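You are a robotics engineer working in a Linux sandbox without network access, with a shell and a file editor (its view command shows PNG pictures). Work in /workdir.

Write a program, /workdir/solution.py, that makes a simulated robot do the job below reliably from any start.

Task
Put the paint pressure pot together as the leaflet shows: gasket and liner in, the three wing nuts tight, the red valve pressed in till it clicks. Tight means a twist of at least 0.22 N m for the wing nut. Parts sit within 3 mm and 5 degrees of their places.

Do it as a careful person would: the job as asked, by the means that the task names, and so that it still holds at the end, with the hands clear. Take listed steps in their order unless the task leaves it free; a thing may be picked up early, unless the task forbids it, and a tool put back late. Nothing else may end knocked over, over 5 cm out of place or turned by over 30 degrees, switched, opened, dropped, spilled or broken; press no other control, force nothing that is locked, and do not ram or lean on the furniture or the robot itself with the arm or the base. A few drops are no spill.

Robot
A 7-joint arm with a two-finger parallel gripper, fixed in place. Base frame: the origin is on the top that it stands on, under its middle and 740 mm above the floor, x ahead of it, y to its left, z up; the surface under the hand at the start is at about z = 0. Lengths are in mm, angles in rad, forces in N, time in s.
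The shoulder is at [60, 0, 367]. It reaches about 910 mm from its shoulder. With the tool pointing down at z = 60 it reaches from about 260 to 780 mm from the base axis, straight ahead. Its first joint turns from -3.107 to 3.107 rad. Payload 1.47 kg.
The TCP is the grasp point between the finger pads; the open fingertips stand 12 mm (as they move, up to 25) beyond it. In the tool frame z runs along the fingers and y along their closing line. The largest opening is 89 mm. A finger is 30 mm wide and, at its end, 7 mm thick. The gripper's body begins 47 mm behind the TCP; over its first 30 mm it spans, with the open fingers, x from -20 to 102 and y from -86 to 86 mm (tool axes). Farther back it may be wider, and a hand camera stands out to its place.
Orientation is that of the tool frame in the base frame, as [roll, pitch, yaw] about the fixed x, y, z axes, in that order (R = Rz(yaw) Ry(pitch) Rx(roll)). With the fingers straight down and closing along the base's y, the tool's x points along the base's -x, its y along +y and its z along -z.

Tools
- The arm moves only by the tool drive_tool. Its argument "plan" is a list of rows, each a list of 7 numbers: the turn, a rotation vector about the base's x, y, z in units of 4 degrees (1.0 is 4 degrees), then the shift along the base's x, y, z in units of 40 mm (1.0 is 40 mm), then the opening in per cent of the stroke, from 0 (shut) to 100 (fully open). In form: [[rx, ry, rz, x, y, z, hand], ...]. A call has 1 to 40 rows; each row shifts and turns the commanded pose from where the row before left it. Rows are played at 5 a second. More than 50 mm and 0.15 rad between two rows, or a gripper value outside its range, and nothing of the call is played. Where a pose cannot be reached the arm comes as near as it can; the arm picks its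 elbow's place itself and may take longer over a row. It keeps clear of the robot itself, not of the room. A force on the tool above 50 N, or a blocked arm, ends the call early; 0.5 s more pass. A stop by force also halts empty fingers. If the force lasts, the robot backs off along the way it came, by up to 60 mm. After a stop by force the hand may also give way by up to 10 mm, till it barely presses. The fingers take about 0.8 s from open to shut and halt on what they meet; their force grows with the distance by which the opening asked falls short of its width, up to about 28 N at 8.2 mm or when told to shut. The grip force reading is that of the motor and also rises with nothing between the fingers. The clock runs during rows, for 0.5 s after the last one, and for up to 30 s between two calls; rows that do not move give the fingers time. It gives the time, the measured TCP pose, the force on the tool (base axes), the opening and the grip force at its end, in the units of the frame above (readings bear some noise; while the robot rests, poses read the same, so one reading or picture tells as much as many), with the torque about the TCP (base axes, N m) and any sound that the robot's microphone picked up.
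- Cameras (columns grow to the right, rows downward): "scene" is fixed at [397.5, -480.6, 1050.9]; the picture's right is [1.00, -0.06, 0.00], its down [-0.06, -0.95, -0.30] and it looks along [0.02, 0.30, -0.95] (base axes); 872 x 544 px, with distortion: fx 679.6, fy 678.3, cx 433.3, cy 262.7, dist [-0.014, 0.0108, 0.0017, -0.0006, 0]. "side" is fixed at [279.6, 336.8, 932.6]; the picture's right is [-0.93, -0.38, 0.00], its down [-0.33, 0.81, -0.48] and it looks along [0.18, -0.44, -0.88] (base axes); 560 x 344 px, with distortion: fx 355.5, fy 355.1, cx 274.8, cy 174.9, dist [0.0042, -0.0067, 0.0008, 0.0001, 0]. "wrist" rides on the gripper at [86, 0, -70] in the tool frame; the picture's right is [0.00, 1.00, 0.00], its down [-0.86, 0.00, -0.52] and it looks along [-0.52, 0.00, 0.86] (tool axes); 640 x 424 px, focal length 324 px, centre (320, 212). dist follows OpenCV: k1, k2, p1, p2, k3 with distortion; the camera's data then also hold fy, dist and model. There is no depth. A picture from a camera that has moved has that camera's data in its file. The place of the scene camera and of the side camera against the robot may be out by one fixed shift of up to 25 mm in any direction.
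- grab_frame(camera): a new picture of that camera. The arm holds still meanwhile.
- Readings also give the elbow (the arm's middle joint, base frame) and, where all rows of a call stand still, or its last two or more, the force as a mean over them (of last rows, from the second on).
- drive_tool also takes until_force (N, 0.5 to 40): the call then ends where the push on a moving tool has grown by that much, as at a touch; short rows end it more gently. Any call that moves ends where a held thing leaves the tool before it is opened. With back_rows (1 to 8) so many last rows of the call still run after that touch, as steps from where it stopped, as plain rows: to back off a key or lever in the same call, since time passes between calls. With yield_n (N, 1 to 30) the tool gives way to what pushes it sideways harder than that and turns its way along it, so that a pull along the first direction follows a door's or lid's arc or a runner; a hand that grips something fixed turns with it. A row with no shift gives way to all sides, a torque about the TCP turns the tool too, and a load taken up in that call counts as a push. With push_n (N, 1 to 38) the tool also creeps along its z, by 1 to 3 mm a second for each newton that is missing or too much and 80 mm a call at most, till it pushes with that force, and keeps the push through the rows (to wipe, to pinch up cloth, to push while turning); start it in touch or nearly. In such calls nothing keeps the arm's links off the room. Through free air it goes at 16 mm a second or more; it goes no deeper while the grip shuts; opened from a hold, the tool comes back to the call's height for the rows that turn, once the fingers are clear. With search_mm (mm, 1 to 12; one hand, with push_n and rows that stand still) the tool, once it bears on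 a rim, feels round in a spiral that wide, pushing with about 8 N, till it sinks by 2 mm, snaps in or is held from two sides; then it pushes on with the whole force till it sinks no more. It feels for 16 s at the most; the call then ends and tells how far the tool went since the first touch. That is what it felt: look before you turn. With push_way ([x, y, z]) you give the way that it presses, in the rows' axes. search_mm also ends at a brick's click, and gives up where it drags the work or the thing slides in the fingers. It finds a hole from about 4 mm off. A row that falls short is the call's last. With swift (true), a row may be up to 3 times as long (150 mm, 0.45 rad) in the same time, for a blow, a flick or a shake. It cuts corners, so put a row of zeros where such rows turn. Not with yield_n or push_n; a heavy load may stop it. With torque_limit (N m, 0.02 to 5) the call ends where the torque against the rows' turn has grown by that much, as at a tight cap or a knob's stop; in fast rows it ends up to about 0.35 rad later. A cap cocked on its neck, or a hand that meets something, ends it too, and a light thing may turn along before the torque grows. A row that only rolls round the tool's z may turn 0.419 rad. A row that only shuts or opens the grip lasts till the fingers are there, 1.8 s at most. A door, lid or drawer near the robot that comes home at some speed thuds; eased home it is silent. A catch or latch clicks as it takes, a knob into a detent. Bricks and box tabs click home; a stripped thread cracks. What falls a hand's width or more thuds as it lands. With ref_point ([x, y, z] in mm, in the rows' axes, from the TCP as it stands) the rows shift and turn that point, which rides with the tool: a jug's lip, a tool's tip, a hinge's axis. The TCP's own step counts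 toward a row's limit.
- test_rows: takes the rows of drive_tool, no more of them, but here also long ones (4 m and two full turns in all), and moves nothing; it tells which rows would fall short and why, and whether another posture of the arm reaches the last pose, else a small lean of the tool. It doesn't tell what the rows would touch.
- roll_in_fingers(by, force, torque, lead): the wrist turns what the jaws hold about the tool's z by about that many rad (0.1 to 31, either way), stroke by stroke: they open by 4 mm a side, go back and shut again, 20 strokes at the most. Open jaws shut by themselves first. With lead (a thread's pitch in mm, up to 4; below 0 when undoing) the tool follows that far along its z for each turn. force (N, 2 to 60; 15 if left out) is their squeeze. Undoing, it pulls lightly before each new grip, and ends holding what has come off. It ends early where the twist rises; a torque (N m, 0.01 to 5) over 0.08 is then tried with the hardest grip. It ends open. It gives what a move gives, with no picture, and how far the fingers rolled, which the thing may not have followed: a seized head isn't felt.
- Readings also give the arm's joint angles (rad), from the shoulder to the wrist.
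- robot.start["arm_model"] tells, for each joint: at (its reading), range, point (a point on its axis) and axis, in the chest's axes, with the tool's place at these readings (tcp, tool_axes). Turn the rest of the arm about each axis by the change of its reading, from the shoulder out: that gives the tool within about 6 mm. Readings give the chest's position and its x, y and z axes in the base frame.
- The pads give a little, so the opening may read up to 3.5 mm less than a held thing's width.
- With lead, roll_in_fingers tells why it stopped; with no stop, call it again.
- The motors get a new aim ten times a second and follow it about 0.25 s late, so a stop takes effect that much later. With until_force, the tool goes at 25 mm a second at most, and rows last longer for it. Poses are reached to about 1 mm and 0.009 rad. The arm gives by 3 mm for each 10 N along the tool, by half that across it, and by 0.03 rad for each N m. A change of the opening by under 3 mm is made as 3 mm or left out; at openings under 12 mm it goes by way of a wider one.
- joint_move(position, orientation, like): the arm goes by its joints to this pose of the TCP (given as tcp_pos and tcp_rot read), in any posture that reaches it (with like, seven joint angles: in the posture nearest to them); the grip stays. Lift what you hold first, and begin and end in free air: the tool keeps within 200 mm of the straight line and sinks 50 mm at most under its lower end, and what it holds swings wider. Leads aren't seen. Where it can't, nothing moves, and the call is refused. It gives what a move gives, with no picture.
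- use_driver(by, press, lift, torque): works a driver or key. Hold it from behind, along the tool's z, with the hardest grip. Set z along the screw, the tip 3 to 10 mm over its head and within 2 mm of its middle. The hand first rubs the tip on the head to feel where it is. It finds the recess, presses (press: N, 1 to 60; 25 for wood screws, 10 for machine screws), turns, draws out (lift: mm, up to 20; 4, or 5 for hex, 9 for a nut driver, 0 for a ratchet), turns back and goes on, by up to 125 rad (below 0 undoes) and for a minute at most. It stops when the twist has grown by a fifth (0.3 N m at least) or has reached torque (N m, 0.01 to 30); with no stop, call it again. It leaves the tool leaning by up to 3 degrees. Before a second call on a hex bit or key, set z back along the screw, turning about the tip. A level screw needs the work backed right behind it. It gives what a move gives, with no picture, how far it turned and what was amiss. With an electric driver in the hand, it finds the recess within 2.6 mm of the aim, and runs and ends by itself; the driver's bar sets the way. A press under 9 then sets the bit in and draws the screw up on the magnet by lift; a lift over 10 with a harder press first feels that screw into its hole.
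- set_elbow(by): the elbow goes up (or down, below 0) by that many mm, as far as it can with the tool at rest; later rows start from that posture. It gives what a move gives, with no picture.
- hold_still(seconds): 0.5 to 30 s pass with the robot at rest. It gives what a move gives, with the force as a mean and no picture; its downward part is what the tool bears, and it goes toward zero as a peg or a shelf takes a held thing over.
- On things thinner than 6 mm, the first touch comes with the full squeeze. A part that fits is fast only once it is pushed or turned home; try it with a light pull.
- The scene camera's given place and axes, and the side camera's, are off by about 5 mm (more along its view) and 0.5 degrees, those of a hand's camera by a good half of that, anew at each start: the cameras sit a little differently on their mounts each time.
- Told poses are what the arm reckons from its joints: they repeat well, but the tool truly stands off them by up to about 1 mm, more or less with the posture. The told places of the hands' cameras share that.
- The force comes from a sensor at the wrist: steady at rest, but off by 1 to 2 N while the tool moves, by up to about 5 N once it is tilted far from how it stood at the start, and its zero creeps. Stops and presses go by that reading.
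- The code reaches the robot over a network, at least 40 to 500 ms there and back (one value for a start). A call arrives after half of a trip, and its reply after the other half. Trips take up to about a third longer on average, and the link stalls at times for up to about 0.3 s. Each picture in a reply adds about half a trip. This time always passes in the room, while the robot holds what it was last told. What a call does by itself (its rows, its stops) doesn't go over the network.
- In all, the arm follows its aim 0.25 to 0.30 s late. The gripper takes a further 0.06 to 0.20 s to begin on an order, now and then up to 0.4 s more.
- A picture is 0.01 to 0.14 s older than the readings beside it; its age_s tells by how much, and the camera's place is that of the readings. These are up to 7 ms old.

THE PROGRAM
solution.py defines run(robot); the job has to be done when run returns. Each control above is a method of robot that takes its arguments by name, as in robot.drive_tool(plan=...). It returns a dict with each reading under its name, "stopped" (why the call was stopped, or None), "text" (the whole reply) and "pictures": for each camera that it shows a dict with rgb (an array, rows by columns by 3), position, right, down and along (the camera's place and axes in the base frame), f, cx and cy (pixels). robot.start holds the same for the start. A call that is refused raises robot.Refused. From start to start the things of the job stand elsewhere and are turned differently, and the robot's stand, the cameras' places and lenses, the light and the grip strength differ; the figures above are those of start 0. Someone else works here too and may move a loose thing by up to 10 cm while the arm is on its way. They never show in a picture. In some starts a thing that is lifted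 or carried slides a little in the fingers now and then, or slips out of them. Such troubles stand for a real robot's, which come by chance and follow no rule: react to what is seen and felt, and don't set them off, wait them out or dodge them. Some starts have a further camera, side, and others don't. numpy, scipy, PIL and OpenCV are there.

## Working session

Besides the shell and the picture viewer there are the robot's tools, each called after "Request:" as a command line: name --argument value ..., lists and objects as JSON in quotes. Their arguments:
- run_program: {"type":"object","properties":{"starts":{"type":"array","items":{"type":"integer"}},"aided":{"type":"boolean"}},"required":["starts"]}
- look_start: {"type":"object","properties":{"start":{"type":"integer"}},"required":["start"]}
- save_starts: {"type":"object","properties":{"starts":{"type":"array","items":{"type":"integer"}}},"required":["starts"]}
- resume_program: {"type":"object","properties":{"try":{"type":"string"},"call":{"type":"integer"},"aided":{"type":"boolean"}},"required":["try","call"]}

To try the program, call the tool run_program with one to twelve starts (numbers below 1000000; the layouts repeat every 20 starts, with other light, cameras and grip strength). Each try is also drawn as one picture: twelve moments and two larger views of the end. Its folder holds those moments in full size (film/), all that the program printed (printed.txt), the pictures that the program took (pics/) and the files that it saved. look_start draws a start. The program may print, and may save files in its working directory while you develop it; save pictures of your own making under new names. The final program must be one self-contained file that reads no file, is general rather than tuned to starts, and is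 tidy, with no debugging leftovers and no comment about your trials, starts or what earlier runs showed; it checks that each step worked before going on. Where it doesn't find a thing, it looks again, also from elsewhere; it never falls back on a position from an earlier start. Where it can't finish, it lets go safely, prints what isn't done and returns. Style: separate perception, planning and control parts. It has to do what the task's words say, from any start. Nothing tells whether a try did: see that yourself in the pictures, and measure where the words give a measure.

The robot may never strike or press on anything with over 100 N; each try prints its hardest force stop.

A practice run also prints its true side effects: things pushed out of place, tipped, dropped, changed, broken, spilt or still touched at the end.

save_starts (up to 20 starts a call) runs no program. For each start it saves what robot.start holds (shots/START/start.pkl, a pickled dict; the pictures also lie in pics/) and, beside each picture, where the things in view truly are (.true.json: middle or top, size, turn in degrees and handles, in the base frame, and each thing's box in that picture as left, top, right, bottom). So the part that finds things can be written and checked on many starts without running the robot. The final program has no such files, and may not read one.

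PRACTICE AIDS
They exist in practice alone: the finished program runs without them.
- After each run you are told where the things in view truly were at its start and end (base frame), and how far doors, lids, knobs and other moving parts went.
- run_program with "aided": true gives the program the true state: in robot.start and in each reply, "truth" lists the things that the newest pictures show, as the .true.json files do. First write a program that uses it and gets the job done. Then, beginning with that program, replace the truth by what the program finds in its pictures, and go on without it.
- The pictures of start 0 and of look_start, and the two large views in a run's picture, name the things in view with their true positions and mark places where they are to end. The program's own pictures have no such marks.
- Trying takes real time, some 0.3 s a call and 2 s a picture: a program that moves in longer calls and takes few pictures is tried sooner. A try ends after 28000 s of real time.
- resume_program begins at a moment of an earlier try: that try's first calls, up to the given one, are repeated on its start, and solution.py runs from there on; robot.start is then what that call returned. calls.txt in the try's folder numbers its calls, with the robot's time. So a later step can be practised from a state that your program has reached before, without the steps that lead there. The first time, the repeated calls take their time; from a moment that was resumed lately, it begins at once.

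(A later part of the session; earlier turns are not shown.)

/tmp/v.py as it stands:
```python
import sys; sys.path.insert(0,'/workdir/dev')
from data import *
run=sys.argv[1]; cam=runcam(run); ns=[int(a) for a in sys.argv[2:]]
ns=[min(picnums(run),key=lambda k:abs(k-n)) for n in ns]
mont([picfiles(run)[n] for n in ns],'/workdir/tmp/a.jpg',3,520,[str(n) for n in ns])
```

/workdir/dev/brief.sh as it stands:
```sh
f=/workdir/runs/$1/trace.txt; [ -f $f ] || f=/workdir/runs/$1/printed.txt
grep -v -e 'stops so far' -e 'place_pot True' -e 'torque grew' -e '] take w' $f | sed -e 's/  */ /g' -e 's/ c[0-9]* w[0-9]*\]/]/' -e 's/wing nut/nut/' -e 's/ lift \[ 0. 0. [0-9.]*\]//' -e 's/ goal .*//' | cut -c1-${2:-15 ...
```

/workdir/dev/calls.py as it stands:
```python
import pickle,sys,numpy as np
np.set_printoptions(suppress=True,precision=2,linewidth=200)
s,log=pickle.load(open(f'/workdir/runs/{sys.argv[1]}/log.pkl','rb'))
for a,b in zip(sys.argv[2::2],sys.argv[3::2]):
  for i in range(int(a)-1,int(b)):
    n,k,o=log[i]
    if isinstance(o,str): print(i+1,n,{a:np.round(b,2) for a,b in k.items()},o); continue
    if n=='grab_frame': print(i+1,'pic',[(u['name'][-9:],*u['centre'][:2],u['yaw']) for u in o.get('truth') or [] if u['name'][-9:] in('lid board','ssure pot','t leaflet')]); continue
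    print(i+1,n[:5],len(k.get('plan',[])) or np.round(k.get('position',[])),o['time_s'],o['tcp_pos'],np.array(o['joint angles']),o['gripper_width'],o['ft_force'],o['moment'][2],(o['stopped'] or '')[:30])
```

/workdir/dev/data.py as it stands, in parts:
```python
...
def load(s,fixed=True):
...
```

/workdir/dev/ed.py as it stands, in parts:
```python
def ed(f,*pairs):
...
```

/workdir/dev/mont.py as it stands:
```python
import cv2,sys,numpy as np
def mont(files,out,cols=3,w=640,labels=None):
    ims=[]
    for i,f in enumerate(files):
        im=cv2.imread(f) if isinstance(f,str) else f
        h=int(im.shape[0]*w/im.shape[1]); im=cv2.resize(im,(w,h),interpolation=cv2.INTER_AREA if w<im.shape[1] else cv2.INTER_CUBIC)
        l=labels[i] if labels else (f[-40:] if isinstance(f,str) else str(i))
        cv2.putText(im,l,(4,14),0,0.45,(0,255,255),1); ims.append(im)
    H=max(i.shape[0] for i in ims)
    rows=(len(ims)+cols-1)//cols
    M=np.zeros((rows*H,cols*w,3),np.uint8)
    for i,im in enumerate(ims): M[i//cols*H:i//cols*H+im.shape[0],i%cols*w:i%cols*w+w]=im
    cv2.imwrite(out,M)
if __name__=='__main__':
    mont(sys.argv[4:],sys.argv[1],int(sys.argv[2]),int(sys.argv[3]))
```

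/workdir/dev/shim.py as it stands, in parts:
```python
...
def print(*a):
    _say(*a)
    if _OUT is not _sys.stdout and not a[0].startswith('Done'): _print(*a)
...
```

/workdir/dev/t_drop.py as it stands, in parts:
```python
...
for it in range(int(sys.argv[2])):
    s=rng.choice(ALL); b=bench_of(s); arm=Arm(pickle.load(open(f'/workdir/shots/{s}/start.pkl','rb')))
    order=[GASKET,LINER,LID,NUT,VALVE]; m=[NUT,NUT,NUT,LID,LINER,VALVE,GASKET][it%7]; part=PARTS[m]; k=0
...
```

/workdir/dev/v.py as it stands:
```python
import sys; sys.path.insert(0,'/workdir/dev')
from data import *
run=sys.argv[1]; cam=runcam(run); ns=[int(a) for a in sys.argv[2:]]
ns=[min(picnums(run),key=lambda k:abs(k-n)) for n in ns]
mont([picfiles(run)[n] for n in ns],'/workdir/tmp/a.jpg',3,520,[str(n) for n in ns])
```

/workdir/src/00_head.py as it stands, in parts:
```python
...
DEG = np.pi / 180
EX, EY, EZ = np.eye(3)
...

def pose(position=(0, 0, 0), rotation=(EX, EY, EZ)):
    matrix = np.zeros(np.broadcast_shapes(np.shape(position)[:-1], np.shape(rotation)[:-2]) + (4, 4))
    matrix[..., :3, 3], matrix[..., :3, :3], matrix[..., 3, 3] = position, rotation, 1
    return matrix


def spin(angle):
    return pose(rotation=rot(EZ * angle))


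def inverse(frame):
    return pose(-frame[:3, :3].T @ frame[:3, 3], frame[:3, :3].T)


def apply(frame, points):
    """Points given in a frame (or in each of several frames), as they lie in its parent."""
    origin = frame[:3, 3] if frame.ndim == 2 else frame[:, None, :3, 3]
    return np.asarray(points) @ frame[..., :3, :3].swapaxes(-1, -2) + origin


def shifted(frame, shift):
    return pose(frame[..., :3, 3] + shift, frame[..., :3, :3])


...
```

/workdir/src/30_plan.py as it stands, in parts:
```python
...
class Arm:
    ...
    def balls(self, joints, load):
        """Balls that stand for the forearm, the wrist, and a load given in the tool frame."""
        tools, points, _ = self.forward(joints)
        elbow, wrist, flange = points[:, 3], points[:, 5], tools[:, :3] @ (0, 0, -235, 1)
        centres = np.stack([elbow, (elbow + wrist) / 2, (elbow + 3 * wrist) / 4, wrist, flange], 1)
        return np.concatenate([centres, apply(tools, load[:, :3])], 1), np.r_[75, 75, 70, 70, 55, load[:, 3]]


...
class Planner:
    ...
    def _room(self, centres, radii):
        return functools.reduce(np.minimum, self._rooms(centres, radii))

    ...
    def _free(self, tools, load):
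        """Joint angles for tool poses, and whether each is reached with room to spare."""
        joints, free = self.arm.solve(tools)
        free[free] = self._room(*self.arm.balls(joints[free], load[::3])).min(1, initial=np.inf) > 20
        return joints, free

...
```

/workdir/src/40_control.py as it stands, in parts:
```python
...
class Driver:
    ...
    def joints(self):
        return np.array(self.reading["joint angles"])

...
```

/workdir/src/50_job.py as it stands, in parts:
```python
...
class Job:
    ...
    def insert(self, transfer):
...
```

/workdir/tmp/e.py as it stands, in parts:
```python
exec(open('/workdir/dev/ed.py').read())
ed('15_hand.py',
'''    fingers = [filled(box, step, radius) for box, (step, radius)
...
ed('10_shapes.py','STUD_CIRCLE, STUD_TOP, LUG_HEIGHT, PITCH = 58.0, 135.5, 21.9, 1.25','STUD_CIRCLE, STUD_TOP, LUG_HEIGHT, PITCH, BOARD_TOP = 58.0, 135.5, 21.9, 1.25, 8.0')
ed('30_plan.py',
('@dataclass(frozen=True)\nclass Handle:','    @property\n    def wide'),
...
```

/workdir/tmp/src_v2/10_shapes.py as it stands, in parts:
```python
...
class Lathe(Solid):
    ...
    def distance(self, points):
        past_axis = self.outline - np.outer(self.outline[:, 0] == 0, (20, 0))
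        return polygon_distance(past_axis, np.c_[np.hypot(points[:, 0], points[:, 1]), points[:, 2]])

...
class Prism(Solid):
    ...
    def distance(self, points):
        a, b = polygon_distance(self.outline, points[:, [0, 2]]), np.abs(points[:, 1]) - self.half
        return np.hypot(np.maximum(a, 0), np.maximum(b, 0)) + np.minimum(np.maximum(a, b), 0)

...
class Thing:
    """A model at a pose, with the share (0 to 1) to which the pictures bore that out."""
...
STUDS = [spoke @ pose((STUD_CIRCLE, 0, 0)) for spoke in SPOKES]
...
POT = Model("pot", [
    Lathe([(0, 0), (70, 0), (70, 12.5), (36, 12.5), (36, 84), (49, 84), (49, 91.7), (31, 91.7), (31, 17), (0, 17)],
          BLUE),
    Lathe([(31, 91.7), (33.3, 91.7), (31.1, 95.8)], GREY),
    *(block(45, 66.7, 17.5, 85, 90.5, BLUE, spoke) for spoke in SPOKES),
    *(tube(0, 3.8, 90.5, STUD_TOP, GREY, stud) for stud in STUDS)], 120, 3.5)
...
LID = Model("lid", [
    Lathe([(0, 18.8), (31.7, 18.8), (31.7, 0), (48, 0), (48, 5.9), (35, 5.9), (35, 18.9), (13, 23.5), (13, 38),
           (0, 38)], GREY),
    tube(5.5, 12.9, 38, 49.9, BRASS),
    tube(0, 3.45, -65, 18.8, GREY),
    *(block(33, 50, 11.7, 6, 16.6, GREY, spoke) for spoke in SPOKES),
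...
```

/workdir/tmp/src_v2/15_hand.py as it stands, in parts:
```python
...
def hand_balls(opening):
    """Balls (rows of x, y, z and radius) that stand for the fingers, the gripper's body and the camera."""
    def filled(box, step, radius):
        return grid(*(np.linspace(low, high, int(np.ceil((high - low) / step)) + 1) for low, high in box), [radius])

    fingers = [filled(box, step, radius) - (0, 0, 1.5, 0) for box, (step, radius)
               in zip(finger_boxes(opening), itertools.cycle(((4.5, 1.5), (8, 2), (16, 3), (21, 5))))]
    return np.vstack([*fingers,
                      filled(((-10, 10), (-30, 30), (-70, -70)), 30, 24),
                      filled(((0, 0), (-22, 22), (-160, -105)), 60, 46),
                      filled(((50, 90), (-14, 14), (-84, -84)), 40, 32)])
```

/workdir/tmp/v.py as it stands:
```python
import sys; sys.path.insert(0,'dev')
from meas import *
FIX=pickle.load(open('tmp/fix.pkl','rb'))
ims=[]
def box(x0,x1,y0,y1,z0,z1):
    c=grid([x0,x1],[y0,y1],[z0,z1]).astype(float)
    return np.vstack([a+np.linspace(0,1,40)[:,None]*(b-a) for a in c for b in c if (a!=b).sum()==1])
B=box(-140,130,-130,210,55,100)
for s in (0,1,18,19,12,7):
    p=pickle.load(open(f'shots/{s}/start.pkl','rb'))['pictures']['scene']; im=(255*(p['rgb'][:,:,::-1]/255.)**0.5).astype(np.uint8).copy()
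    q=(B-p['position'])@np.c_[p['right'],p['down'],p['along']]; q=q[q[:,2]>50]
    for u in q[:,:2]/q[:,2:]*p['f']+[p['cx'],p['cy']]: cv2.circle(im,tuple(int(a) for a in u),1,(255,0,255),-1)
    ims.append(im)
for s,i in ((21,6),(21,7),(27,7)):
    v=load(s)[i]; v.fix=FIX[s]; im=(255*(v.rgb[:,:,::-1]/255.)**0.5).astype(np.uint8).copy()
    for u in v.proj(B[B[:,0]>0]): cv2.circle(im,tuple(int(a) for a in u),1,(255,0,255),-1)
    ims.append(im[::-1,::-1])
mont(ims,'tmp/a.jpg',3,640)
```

```bash
cd /workdir; cat dev/data.py | head -60; python3 - <<'E'
import sys; sys.path.insert(0,'/workdir/dev')
from data import *
T=pose([280.9,-41.9,47.7],Rotation.from_euler('xyz',[-3.141,-0.173,-3.105]).as_matrix())
pot=Thing(POT,pose((395.3,-88.5,0))@spin(38*DEG)); lid=Thing(LID,shifted(pot.pose,EZ*96.7))
b=hand_balls(36); c=apply(T,b[:,:3])
for t in (pot,lid):
    d=t.distance(c)-b[:,3]; i=np.argsort(d)[:3]; print(t.model.name,d[i],b[i])
print('stud top in tool', apply(inverse(T),apply(pot.pose@STUDS[0],(0,0,135.5))))
print('lug top in tool', apply(inverse(T),apply(pot.pose@STUDS[0],(0,0,118.6))))
E
python3 dev/v.py 024_start61 115 118 127
```

```text
import sys,glob,pickle,time,os
sys.path.insert(0,'/workdir/dev')
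os.environ['OPENBLAS_NUM_THREADS']='1'
_t=time.time()
for _f in sorted(glob.glob('/workdir/src/*.py')): exec(compile(open(_f).read(),_f,'exec'))
cv2.setNumThreads(1)
from mont import mont
np.set_printoptions(suppress=True,precision=2,linewidth=170)
ALL=[12]+[s for s in range(20,40) if s!=32]
FIX=pickle.load(open('/workdir/tmp/fix.pkl','rb'))
NAMES={'pressure pot':(POT,(0,0,68)),'black gasket':(GASKET,(0,0,2.6)),'cup':(LINER,(0,0,45.7)),'pot lid':(LID,(0,10,-8)),'nut':(NUT,(0,0,11.6)),'valve':(VALVE,(0,0,20)),'lid board':(LID_BOARD,(0,0,39)),'gasket board':(GASKET_BOARD,(0,0,8.7)),'leaflet':(LEAFLET,(0,0,133))}
def true_things(truths):
    o=[]
    for t in truths:
        for n,(m,off) in NAMES.items():
            if t['name'].endswith(n):
                R=rot(EZ*t['yaw']*DEG)@rot(EX*t['tilt']*DEG*(t['tilt']==180)); th=Thing(m,pose(np.array(t['centre'])-R@off,R)); th.t=t; th.off=np.array(off,float)
                if not any(u.model is m and norm(u.middle-th.middle)<6 for u in o): o.append(th)
    return o
def load(s,fixed=True):
    d=s if isinstance(s,str) else sorted(glob.glob(f'/workdir/runs/00[4-7]_start{s}'))[0]
    cam=Camera(); vs=[]; T=[]
    if fixed: cam.error=FIX[s if not isinstance(s,str) else 0]
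    for x in pickle.load(open(d+'/shots.pkl','rb')):
        if 'dist' in x['pic']: continue
        v=View(x['pic'],cam,pose(x['p'],x['R']),x['w']); v.tag=x['tag']; v.rgb=x['pic']['rgb']; v.truth=x['truth']; vs.append(v); T+=x['truth'] or []
    cam.learn_mat(vs[:9])
    return vs,true_things(T)
def overlay(v,things,size=480,pad=12,others=()):
    cov=v.cover(others)
    uv=np.vstack([v.project(apply(t.pose,t.model.points[Finder._edges(t.model,t.pose,v,cov)]))[0] for t in things]+[v.project(things[0].middle)[0][None]])
    c=(uv.min(0)+uv.max(0))/2; h=np.ptp(uv,axis=0).max()/2+pad; k=size/2/h
    M=np.array([[-k,0,size/2+k*c[0]],[0,-k,size/2+k*c[1]]]); im=cv2.warpAffine(v.rgb[:,:,::-1].copy(),M,(size,size),flags=cv2.INTER_CUBIC)
    for p in uv@M[:,:2].T+M[:,2]: cv2.circle(im,(int(p[0]*16),int(p[1]*16)),16,(255,0,255),-1,cv2.LINE_AA,4)
    return im
import json
@functools.lru_cache(None)
def runlog(run): return pickle.load(open(f'/workdir/runs/{run}/log.pkl','rb'))
@functools.lru_cache(None)
def picfiles(run):
    fs=sorted(glob.glob(f'/workdir/runs/{run}/pics/*_wrist.png'),key=lambda f:(len(f),f)); ns=[i+1 for i,c in enumerate(runlog(run)[1]) if c[0]=='grab_frame']
    return dict(zip(ns[::-1],fs[::-1]))
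def runview(run,n,cam):
    s,log=runlog(run); p=dict(log[n-1][2]['pictures']['wrist']); p['rgb']=cv2.imread(picfiles(run)[n])[:,:,::-1]
    r=next((c[2] for c in log[:n][::-1] if c[0]!='grab_frame' and not isinstance(c[2],str)),s)
    v=View(p,cam,pose(r['tcp_pos'],Rotation.from_euler('xyz',r['tcp_rot']).as_matrix()),r['gripper_width']); v.rgb=p['rgb']; v.n=n; v.truth=log[n-1][2].get('truth'); v.joints=np.array(r['joint angles']); return v
def picnums(run): return sorted(picfiles(run))
def runcam(run):
    import re
    l=[l for l in open(sorted(glob.glob(f'/workdir/runs/{run}/[pt]r[ia]*.txt'))[-1]) if 'survey cam' in l][0]; a=[np.array(x.split(),float) for x in re.findall(r'\[([^\]]*)\]',l.split('cam')[1])]
    cam=Camera(); cam.error=pose(a[0],rot(a[1]*DEG)); cam.learn_mat([runview(run,n,cam) for n in picnums(run)[:9]]); return cam
pot [12.66 15.41 25.83] [[   0.   22. -105.   46.]
 [   0.  -22. -105.   46.]
 [ -10.  -30.  -70.   24.]]
lid [15.94 16.27 20.83] [[   0.  -22. -105.   46.]
 [   0.   22. -105.   46.]
 [ -10.    0.  -70.   24.]]
stud top in tool [ -62.32   -3.83 -100.02]
lug top in tool [-65.23  -3.82 -83.37]
```

View /workdir/tmp/a.jpg

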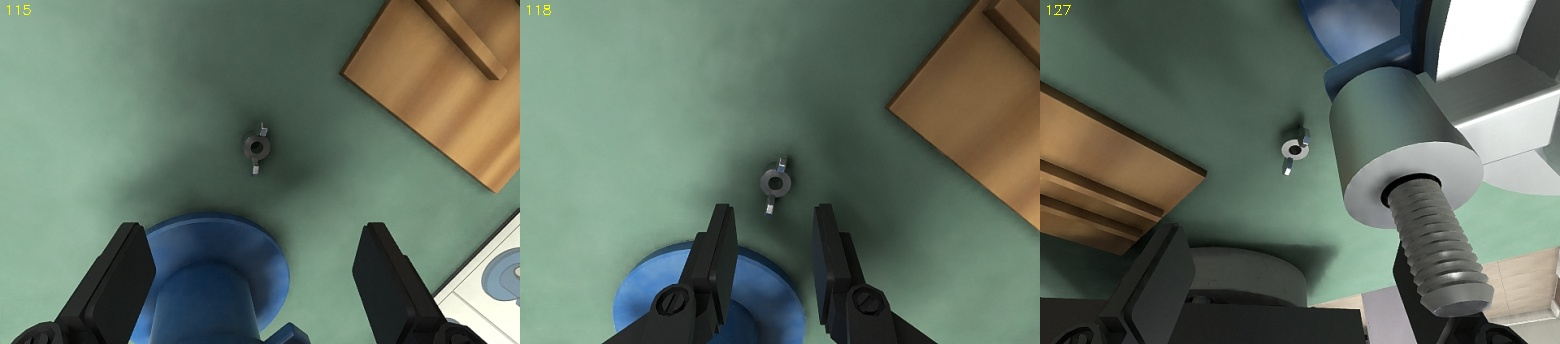

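```bash
cd /workdir; cat > dev/t_handshape.py <<'E'
import sys; sys.path.insert(0,'/workdir/dev')
from data import *
out=[]
for s in [int(a) for a in sys.argv[1:]]:
    st=pickle.load(open(f'/workdir/shots/{s}/start.pkl','rb'))
    T=pose(st['tcp_pos'],Rotation.from_euler('xyz',st['tcp_rot']).as_matrix())
    for c in ('scene','side'):
        if c not in st['pictures']: continue
        p=st['pictures'][c]; F=pose(p['position'],np.c_[p['right'],p['down'],p['along']])
        def proj(P):
            L=(P-F[:3,3])@F[:3,:3]; uv=cv2.projectPoints(L,np.zeros(3),np.zeros(3),np.array([[p['f'],0,p['cx']],[0,p.get('fy',p['f']),p['cy']],[0,0,1]]),np.array(p.get('dist',[0]*5),float))[0][:,0]; return uv,L[:,2]
        b=hand_balls(89); uv,d=proj(apply(T,b[:,:3])); m,dm=proj(apply(T,np.array([[20,0,-90.]])))
        h=170*p['f']/dm[0]; k=250/h; M=np.array([[k,0,250-k*m[0,0]],[0,k,250-k*m[0,1]]])
        if not (0<m[0,0]<p['rgb'].shape[1] and 0<m[0,1]<p['rgb'].shape[0]): continue
        im=cv2.warpAffine(p['rgb'][:,:,::-1].copy(),M,(500,500),flags=cv2.INTER_CUBIC)
        for q,dd,r in zip(uv@M[:,:2].T+M[:,2],d,b[:,3]):
            if r>6: cv2.circle(im,(int(q[0]),int(q[1])),int(r*p['f']/dd*k),(0,0,255),1,cv2.LINE_AA)
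        cv2.putText(im,f'{s} {c} eye {np.round(apply(inverse(T),F[:3,3]))}',(5,20),0,0.5,(0,255,255),1); out.append(im)
out=out[:9]
while len(out)%3: out.append(out[0]*0)
cv2.imwrite('/workdir/tmp/a.jpg',np.vstack([np.hstack(out[i:i+3]) for i in range(0,len(out),3)]))
E
ls shots; python3 dev/t_handshape.py 20 21 22 23 24 25 26 27 28 29 30 31 33 34
```

```text
0
1
10
11
12
13
14
15
16
17
18
19
2
20
21
22
23
24
25
26
27
28
29
3
30
31
32
33
34
35
36
37
38
39
4
5
6
7
8
9
```

View /workdir/tmp/a.jpg

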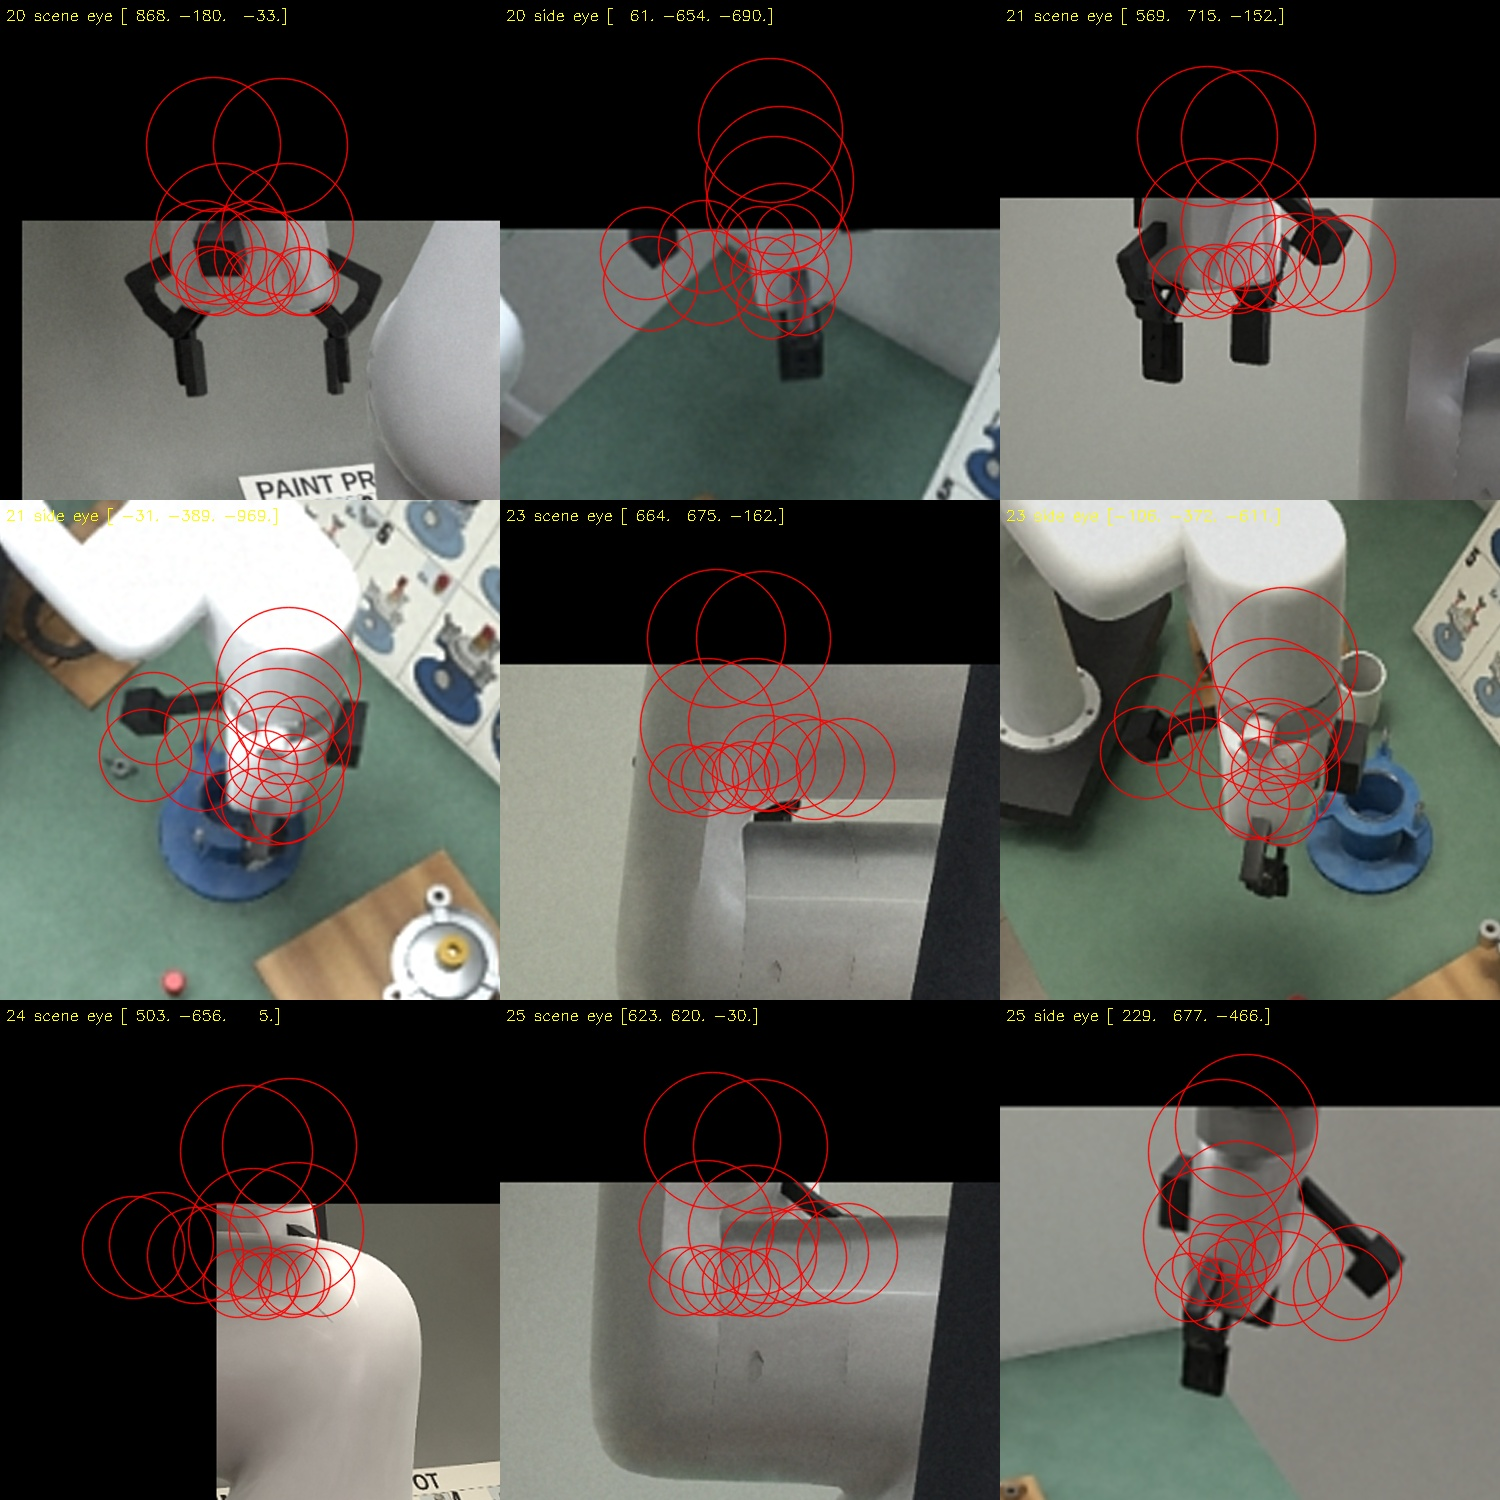

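```bash
cd /workdir; python3 - <<'E'
exec(open('dev/ed.py').read())
ed('15_hand.py','''"""Balls (rows of x, y, z and radius) that stand for the fingers, the gripper's body and the camera."""''',
'''"""Balls (rows of x, y, z and radius) for the fingers, the gripper's body, the box on its back and the camera."""''',
'''                      filled(((50, 90), (-14, 14), (-84, -84)), 40, 32)])''',
'''                      filled(((-46, -46), (-14, 14), (-140, -112)), 30, 20),
                      filled(((50, 90), (-14, 14), (-84, -84)), 40, 32)])''')
ed('30_plan.py','''        free[free] = self._room(*self.arm.balls(joints[free], load[::3])).min(1, initial=np.inf) > 20''',
'''        rough = np.vstack([load[::3], load[load[:, 3] > 10]])
        free[free] = self._room(*self.arm.balls(joints[free], rough)).min(1, initial=np.inf) > 20''')
E
for s in 78 79; do echo == $s; sh dev/brief.sh 024_start$s 200 | grep -e tighten -e 'move F' -e see_in -e '!' -e to_; done; awk 'length>120{print FILENAME": "FNR": "length}' src/*.py
```

```text
== 78
[34 74s] to_seat w18 cost 0.37 lean 10/10 tipz -4.7
[45 90s] see_in_hand d [ 0.2 -0.8 0.2] r [ 0.1 -0.1 0.6] w17.1 gasket [ 303.5 -254.7 152. ] T0.2 Y-124 s0.73 | err [ 0.5 0.3 -0.4] T0 Y160.0
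[48 94s] see_in_hand d [-0.2 -0.2 -0.3] r [0. 0.1 0.2] w17.1 gasket [ 303.2 -255.4 114.6] T0.3 Y-124 s0.67 | err [0.2 0.6 0.2] T0 Y160.0
[50 97s] move False left [-0.1 -0.5 14.1] F [-0.3, 0.4, 1.4]
[61 110s] to_seat w58 cost 0.16 lean 15/15 tipz 73.3
[71 124s] see_in_hand d [-0.6 -0.6 0.7] r [ 0.2 -0.2 0.7] w57.9 liner [ 302.5 -253.9 152.1] T0.3 Y-19 s0.83 | err [-0.3 1. -0.2] T0 Y-71.0
[74 128s] see_in_hand d [-0.2 -0.1 -0.1] r [0.1 0.1 0.4] w57.9 liner [ 303.2 -253.8 108.4] T0.2 Y-19 s0.85 | err [0.3 1.2 0.1] T0 Y-71.0
[76 136s] move False left [-0.2 1. 11.8] F [-0.4, 0.2, 1.0]
[87 150s] to_seat w26 cost 0.00 lean 0/0 tipz 27.0
[97 165s] see_in_hand d [ 0.2 -0.7 0. ] r [-0.2 0.1 -0.1] w26.1 lid [ 304.5 -254.6 216.8] T0.4 Y-3 s0.81 | err [ 0.9 -0.1 -0.1] T0 Y-123.0
[100 170s] see_in_hand d [-0.3 0.1 0.2] r [ 0.2 -0. 0.1] w26.1 lid [ 303.8 -254.4 145. ] T0.3 Y-4 s0.80 | err [ 1.2 0.1 -0. ] T0 Y-124.0
[102 176s] move False left [-0. -0.2 3. ] F [-0.1, 0.4, -1.9]
[114 191s] to_seat w18 cost 0.19 lean 0/0 tipz 2.5
[124 207s] see_in_hand d [ 0.5 0.1 -0.4] r [-0.1 -0.2 -0.1] w17.1 nut [ 252.2 -281. 144. ] T0.3 Y-48 s0.70 | err [ 0.2 -0. 0.6] T0 Y133.0
[126 211s] move False left [-0.1 -0.4 10.9] F [-0.6, -1.9, -0.7]
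[128 216s] move False left [-0.9 -0.4 3.3] F [-0.4, -0.4, 0.6]
[165 315s] to_seat w18 cost 0.19 lean 0/0 tipz 2.5
[175 330s] see_in_hand d [-0.5 -0.6 -0.2] r [-0.3 0.2 -0.6] w18.0 nut [ 350.8 -287.5 145.1] T0.3 Y147 s0.71 | err [-0.2 0.6 -0.3] T0 Y-34.0
[177 335s] move False left [-0. -0.1 2.7] F [0.0, 0.4, 0.7]
[234 480s] to_seat w18 cost 0.15 lean 0/0 tipz 2.5
[245 497s] see_in_hand d [-0.1 0.2 -0.4] r [0. 0. 0.4] w18.0 nut [ 307.2 -196. 145. ] T0.2 Y116 s0.80 | err [1.3 0.1 0.6] T1 Y117.0
[247 501s] move False left [-0.7 -0.4 3.6] F [0.2, -0.5, 0.3]
[304 632s] tighten (-0.24:0.00) (-0.18:0.00) (0.43:0.00) (-1.78:0.01) 0.87!-0.11 0.89:0.19 0.93:0.23 0.96:0.21 0.99:0.24 1.03:0.27 1.06:0.29 1.10:0.32 1.13:0.30 1.17:0.31 1.21:0.36 1.24:0.34 1.27:0.33
[331 670s] tighten (-1.49:0.01) 0.11!-0.16 0.13:0.22 0.17:0.23 0.20:0.21 0.23:0.29 0.27:0.27 0.30:0.29 0.34:0.29 0.37:0.33 0.41:0.29 0.43:0.29 0.47:0.32 0.51:0.36 0.54:0.26 0.57:0.36 0.61:0.38
[354 704s] tighten (-0.97:0.00) 1.10!-0.12 1.12:0.22 1.16:0.28 1.19:0.26 1.22:0.29 1.26:0.19 1.29:0.25 1.32:0.25 1.36:0.31 1.39:0.32 1.42:0.34 1.46:0.41
[368 725s] tighten (0.92:0.00) 1.30!-0.06 1.31:0.33 1.35:0.64
[385 747s] tighten (0.23:0.01) 0.61!-0.16 0.64:0.26 0.67:0.32 0.70:0.30 0.73:0.35 0.77:0.36
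[399 770s] tighten (-2.02:0.00) -1.64!-0.15 -1.62:0.30 -1.59:0.44
[405 776s] to_seat w20 cost 0.01 lean 0/0 tipz 21.0
[415 790s] see_in_hand d [ 0.5 -0.6 0.5] r [-0.5 1.2 -0.2] w19.5 valve [ 304.3 -253.9 156.3] T1.2 Y26 s0.80 | err [0.2 0.5 0.3] T1 Y-93.0
[417 794s] move False left [ 0.4 -0.1 6.1] F [0.2, -0.7, -0.8]
[419 798s] move False left [ 0.5 -0.2 3. ] F [0.0, -0.6, 0.9]
[430 815s] ! drive_tool ['heard: snap']
[430 815s] move False left [ 0.6 -0.5 20.6] F [0.0, -0.4, 0.5]
== 79
[33 84s] to_seat w18 cost 0.78 lean 20/20 tipz -1.6
[44 103s] see_in_hand d [ 0.1 0.5 -0.4] r [ 0.1 0.1 -0.4] w16.8 gasket [ 263.1 -327.4 152.7] T0.3 Y167 s0.82 | err [-0.9 -0.4 0.3] T0 Y77.0
[47 108s] see_in_hand d [-0.4 -0.1 -0.2] r [0. 0.1 0.1] w16.8 gasket [ 263.9 -326.7 114.5] T0.2 Y167 s0.73 | err [-1.1 -0.7 0.1] T0 Y77.0
[49 112s] move False left [-0.4 -0.1 13.9] F [-0.3, 0.2, 0.5]
[60 128s] to_seat w58 cost 0.03 lean 0/0 tipz 73.0
[70 145s] see_in_hand d [0. 0.3 0.8] r [-0. -0.1 -0.3] w57.6 liner [ 264.2 -326.5 152.6] T0.2 Y-42 s0.87 | err [-0.7 0.3 0.3] T0 Y62.0
[73 151s] see_in_hand d [ 0.1 0.2 -0.4] r [-0.1 -0.1 1. ] w57.6 liner [ 263.7 -327.1 108.7] T0.1 Y-43 s0.87 | err [-0.3 0. 0.4] T0 Y62.0
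[75 160s] move False left [-0.1 0.2 8.7] F [-0.6, 0.1, 0.3]
[86 176s] to_seat w26 cost 0.00 lean 0/0 tipz 27.0
[96 194s] see_in_hand d [-0.5 0.5 0.1] r [-0.1 0.2 -0.1] w26.0 lid [ 263. -327.3 217.2] T0.1 Y32 s0.76 | err [-0.3 -0.8 0.1] T0 Y32.0
[99 200s] see_in_hand d [ 0.7 0.1 -0.4] r [-0.1 0.1 -0.1] w26.0 lid [ 264.6 -327.7 145.3] T0.2 Y32 s0.78 | err [-0.7 -0.3 -0.7] T0 Y32.0
[101 207s] move False left [-0.5 -0.2 3.3] F [-0.5, 0.1, -2.5]
[113 223s] to_seat w18 cost 0.17 lean 0/0 tipz 2.5
[131 254s] see_in_hand d [1. 0.4 0. ] r [ 0.3 -0.7 -0. ] w17.2 nut [ 233.3 -278.7 144.9] T0.7 Y-43 s0.74 | err [-0.7 -0.8 0.5] T0 Y137.0
[133 258s] move False left [ 0.2 -0.5 2.8] F [-0.4, -0.3, -0.1]
[170 366s] to_seat w37 cost 1.11 lean 0/0 tipz 8.0
[180 388s] see_in_hand d [0.6 0.2 0.5] r [-0.3 0.6 -0.4] w36.8 nut [ 236.9 -380. 144.1] T0.6 Y3 s0.75 | err [-0.1 0.1 -0.3] T0 Y3.0
[182 392s] move False left [ 0.2 -0.2 10.1] F [-0.6, 0.6, -0.2]
[184 397s] move False left [-0.4 0.5 2.3] F [-0.5, 0.5, -0.1]
[227 518s] to_seat w18 cost 0.19 lean 0/0 tipz 2.5
[237 535s] see_in_hand d [-0. 0.6 -1.2] r [0.5 0.3 1.3] w17.2 nut [ 321.8 -325. 145.8] T0.7 Y136 s0.70 | err [-0.2 -1.1 1.4] T0 Y136.0
[239 540s] move False left [0.6 0.3 3.8] F [-0.4, -0.1, 0.6]
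[300 694s] tighten (-0.27:0.00) (-1.18:0.01) (-0.06:0.01) (0.42:0.01) 1.86:0.03 -1.24:0.02 0.97!-0.12 1.00:0.25 1.04:0.26 1.07:0.16 1.10:0.23 1.14:0.28 1.17:0.31 1.20:0.30 1.24:0.26 1.27:0.30 1.31:0.3
[330 746s] tighten (-0.76:0.00) 1.79:0.13 -1.27:0.01 -0.89!0.01 -0.87:0.21 -0.83:0.23 -0.80:0.24 -0.77:0.32 -0.73:0.28 -0.70:0.26 -0.66:0.29 -0.63:0.31 -0.60:0.31 -0.56:0.36 -0.53:0.32 -0.50:0.37 -0.4
[355 790s] tighten (-1.58:0.01) 0.48!-0.18 0.50:0.22 0.53:0.28 0.57:0.28 0.60:0.28 0.63:0.29 0.67:0.27 0.70:0.29 0.74:0.26 0.77:0.34 0.80:0.31 0.84:0.28 0.87:0.36 0.91:0.47
[368 814s] tighten (1.01:0.01) 1.39!-0.08 1.41:0.52
[388 845s] tighten (-0.82:0.00) -0.40!-0.19 -0.38:0.24 -0.35:0.22 -0.31:0.28 -0.28:0.32 -0.25:0.27 -0.21:0.29 -0.18:0.39 -0.15:0.35
[402 870s] tighten (0.61:0.01) 0.98!-0.11 1.00:0.34 1.03:0.38
[408 878s] to_seat w20 cost 0.01 lean 0/0 tipz 21.0
[418 894s] see_in_hand d [0.1 0.4 0.7] r [0. 0.7 0.1] w20.0 valve [ 262.8 -327. 156.5] T0.8 Y2 s0.81 | err [-0.4 0.2 -0.5] T0 Y-113.0
[420 899s] move False left [-0.3 -0.2 2.8] F [-0.3, 0.2, 0.4]
[431 920s] ! drive_tool ['heard: snap']
[431 920s] move False left [ 0.5 -0.7 20.4] F [-1.0, -0.6, 0.6]
src/15_hand.py: 18: 121
src/20_see.py: 323: 126
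src/30_plan.py: 143: 122
src/30_plan.py: 146: 129
src/30_plan.py: 147: 129
src/30_plan.py: 149: 122
src/30_plan.py: 176: 122
src/30_plan.py: 195: 121
src/50_job.py: 165: 125
```

```bash
cd /workdir; sh dev/brief.sh 024_start78 200 | awk -F'[][ ]' '$2>=177 && $2<=240'; python3 dev/calls.py 024_start78 189 228 | grep -v pic; sh dev/brief.sh 024_start79 200 | awk -F'[][ ]' '($2>=113 && $2<=131) || ($2>=184 && $2<=228)'; grep -n "place_pot" runs/024_start79/trace.txt | awk -F'[][ ]' '$2>=113 && $2<=131'
```

```text
[177 335s] move False left [-0. -0.1 2.7] F [0.0, 0.4, 0.7]
[184 343s] place 2v nut [ 351.7 -286.4 125.9] T0.0 Y146 s0.76 | err [ 0.7 0.6 -0.5] T0 Y-34.0
[188 348s] place 2v nut [ 351.7 -286.4 126.3] T0.0 Y146 s0.71 | err [ 0.7 0.6 -0.1] T0 Y-34.0
[209 428s] place 2v nut [ 352.1 -286.2 119.4] T0.0 Y42 s0.75 | err [ 1.1 -0.2 -0. ] T0 Y41.0
[216 441s] place 2v nut [437.5 -28.1 2.7] T55.6 Y142 s0.30 | err [ 96. 257.1 -121.8] T0 Y41.0
[222 458s] place 2v nut [207.4 40.5 23.2] T104.9 Y-136 s0.11 | err [ -48.9 330.4 -110.8] T0 Y-133.0
[234 480s] place 2v nut [ 318.7 -639.1 0. ] T0.0 Y109 s0.78 | err [ 0.7 -0.1 -0.4] T0 Y110.0
[234 480s] to_seat w18 cost 0.15 lean 0/0 tipz 2.5
189 drive 1 351.6 [365.2, -276.9, 226.3] [-0.74  0.06  0.1   2.26 -0.26  0.99 -0.27] 45.6 [-0.3, 0.1, 0.1] 0.0 
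190 joint [ 352. -286.  200.] 352.8 [351.3, -286.7, 199.8] [-0.81  0.    0.03  2.44 -0.    0.69 -0.19] 45.6 [-0.5, -0.1, 0.4] 0.0 
191 drive 3 355.4 [351.5, -286.2, 154.7] [-0.8   0.12  0.02  2.47 -0.01  0.55 -0.18] 45.6 [-0.3, 0.1, 0.5] 0.0 
192 drive 17 360.6 [352.0, -286.2, 154.4] [-0.83  0.12  0.06  2.47 -0.02  0.55 -1.56] 45.9 [-0.4, -0.2, -0.1] -0.01 
193 drive 20 366.5 [351.6, -286.3, 154.0] [-0.87  0.12  0.09  2.47 -0.02  0.55 -1.58] 45.9 [-0.1, 0.2, 0.1] 0.0 
194 drive 20 372.1 [351.7, -286.5, 153.2] [-0.78  0.12  0.01  2.47 -0.    0.55 -1.58] 45.9 [-0.3, 0.1, 0.2] -0.01 
195 drive 20 377.7 [351.6, -285.7, 152.5] [-0.81  0.12  0.03  2.48 -0.    0.54 -1.57] 45.9 [-0.4, 0.2, 0.1] 0.0 
196 drive 20 383.5 [351.6, -285.5, 152.2] [-0.83  0.12  0.05  2.47 -0.01  0.55 -1.56] 45.9 [-0.3, 0.0, 0.2] 0.0 
197 drive 20 388.9 [351.2, -286.4, 151.7] [-0.85  0.13  0.07  2.47 -0.02  0.54 -1.57] 45.9 [0.0, 0.2, 0.5] -0.01 
198 drive 20 394.5 [351.1, -286.2, 150.8] [-0.89  0.13  0.1   2.47 -0.03  0.54 -1.56] 45.9 [-0.2, 0.0, 0.3] -0.01 
199 drive 20 400.1 [351.9, -285.9, 150.8] [-0.9   0.13  0.13  2.47 -0.03  0.54 -1.57] 45.9 [-0.1, 0.2, 0.2] -0.01 
200 drive 20 405.7 [351.6, -285.9, 149.7] [-0.81  0.13  0.04  2.47 -0.02  0.54 -1.58] 45.9 [0.1, 0.0, 0.3] -0.01 
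201 drive 20 411.5 [351.4, -285.5, 148.9] [-0.83  0.13  0.05  2.48 -0.01  0.53 -1.57] 45.9 [0.1, 0.1, 0.3] -0.01 
202 drive 20 417.3 [351.7, -286.0, 148.5] [-0.85  0.13  0.07  2.48 -0.01  0.53 -1.57] 45.9 [-0.2, 0.0, 0.3] -0.01 
203 drive 13 421.5 [351.1, -286.0, 147.7] [-0.62  0.14 -0.15  2.48  0.03  0.53  1.54] 45.9 [-0.2, 0.2, 0.2] 0.01 
204 drive 3 422.7 [351.1, -285.3, 193.6] [-0.61  0.01 -0.16  2.45 -0.    0.67  1.57] 45.9 [-0.1, -0.2, -0.1] -0.01 
205 drive 1 424.1 [351.2, -285.3, 193.3] [-0.61  0.02 -0.16  2.45 -0.    0.67  1.57] 88.8 [0.1, -0.1, -0.2] -0.01 
206 joint [ 355. -277.  221.] 425.8 [354.5, -277.8, 220.8] [-0.59 -0.05 -0.16  2.44 -0.01  0.76  1.14] 88.8 [-0.1, 0.3, 0.0] -0.01 
208 joint [ 365. -277.  220.] 428.3 [365.4, -277.1, 220.3] [-0.52  0.07 -0.12  2.27 -0.24  0.96 -0.27] 88.8 [-0.2, -0.1, 0.2] -0.01 
210 joint [452. -16. 216.] 433.1 [451.8, -15.6, 215.4] [-0.14 -0.06  0.22  2.47 -0.36  0.79 -2.39] 88.8 [0.0, -0.5, -0.1] -0.01 
211 joint [452. -16.  87.] 434.3 [452.1, -16.3, 86.9] [ 0.04  0.3  -0.02  2.48 -0.64  0.44 -2.11] 88.8 [0.0, -0.2, 0.2] -0.01 
213 joint [452. -16. 164.] 435.7 [451.9, -15.7, 164.3] [ 0.01  0.07  0.05  2.5  -0.46  0.64 -2.29] 88.8 [0.1, -0.6, 0.4] 0.0 
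214 joint [409. -55. 171.] 439.7 [409.2, -54.4, 170.5] [-0.14 -0.16 -0.09  2.8   1.25  0.4   0.5 ] 88.8 [-0.1, 0.0, 0.2] -0.02 
215 joint [409. -55.  81.] 441.2 [408.7, -54.0, 80.0] [-0.21  0.24 -0.02  2.65  1.84  0.41 -0.13] 88.8 [-0.2, 0.2, 0.2] -0.02 
217 joint [409. -54. 182.] 450.2 [408.3, -54.0, 182.2] [-0.23 -0.21 -0.01  2.81  1.17  0.43  0.58] 88.8 [0.1, -0.3, 0.2] 0.02 
218 joint [230.  65. 174.] 454.3 [230.0, 64.7, 173.7] [ 0.39 -0.55 -0.04  2.99 -0.01  0.96 -2.36] 88.8 [0.2, -0.1, 0.4] -0.01 
219 joint [230.  65.  96.] 455.6 [230.3, 65.3, 96.3] [ 0.41 -0.15 -0.05  3.02  0.    0.53 -2.37] 88.8 [-0.3, -0.2, 0.1] -0.01 
221 joint [229.  29.  91.] 458.0 [229.0, 28.6, 90.3] [ 0.14  0.02 -0.22  2.9   0.41  0.72 -1.08] 88.8 [-0.1, 0.1, 0.1] 0.0 
223 joint [229.  28. 188.] 464.6 [229.1, 28.2, 188.0] [-0.1  -0.41 -0.03  2.88  0.25  1.16 -0.91] 88.8 [0.0, 0.2, 0.2] 0.01 
224 joint [ 334. -495.  237.] 466.6 [334.2, -495.6, 236.9] [-1.07  0.41  0.    1.76  0.01  0.97 -0.86] 88.8 [-0.1, -0.1, 0.5] -0.01 
226 joint [ 251. -566.  220.] 469.1 [251.0, -565.9, 220.3] [-1.33  0.67  0.02  1.39  0.2   1.26  0.49] 88.8 [0.0, 0.0, -0.1] 0.0 
228 joint [ 208. -454.  220.] 471.7 [208.0, -453.7, 219.8] [-1.26  0.1  -0.06  2.31  0.4   0.63  1.93] 88.8 [-0.1, -0.2, 0.1] 0.01 
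[113 223s] place 2v nut [ 418.4 -412.3 0. ] T0.0 Y35 s0.84 | err [-0.6 -0.3 -0.4] T0 Y-145.0
[113 223s] to_seat w18 cost 0.17 lean 0/0 tipz 2.5
[124 242s] place_pot False 1v pot [ 264. -327.2 0. ] T0.0 Y32 s0.86 | err [-1. -0.2 0. ] T0 Y-88.0
[131 254s] see_in_hand d [1. 0.4 0. ] r [ 0.3 -0.7 -0. ] w17.2 nut [ 233.3 -278.7 144.9] T0.7 Y-43 s0.74 | err [-0.7 -0.8 0.5] T0 Y137.0
[184 397s] move False left [-0.4 0.5 2.3] F [-0.5, 0.5, -0.1]
[191 406s] place 2v nut [ 236.7 -378.4 126.1] T0.0 Y2 s0.80 | err [-1.3 -0.4 -0.3] T0 Y3.0
[195 412s] place 2v nut [ 236.7 -378.6 126.3] T0.0 Y3 s0.77 | err [-1.3 -0.6 -0.1] T0 Y3.0
[216 497s] place 2v nut [ 236.5 -378.8 119.5] T0.0 Y156 s0.77 | err [-0.5 -0.8 0.1] T0 Y156.0
[227 518s] place 2v nut [ 233.9 -648.6 8. ] T0.0 Y55 s0.79 | err [-1.1 -0.6 -0.4] T0 Y55.0
[227 518s] to_seat w18 cost 0.19 lean 0/0 tipz 2.5
54:[124 242s c59 w312] place_pot False 1v pot [ 264.  -327.2    0. ] T0.0 Y32 s0.86 | err [-1.  -0.2  0. ] T0 Y-88.0
55:[128 248s c60 w323] place_pot True 2v pot [ 264.1 -327.2   -0. ] T0.0 Y32 s0.86 | err [-0.9 -0.2 -0. ] T0 Y-88.0
57:[131 254s c60 w331] place_pot True 1v pot [ 264.  -327.1   -0. ] T0.0 Y32 s0.86 | err [-1.  -0.1 -0. ] T0 Y-88.0
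```

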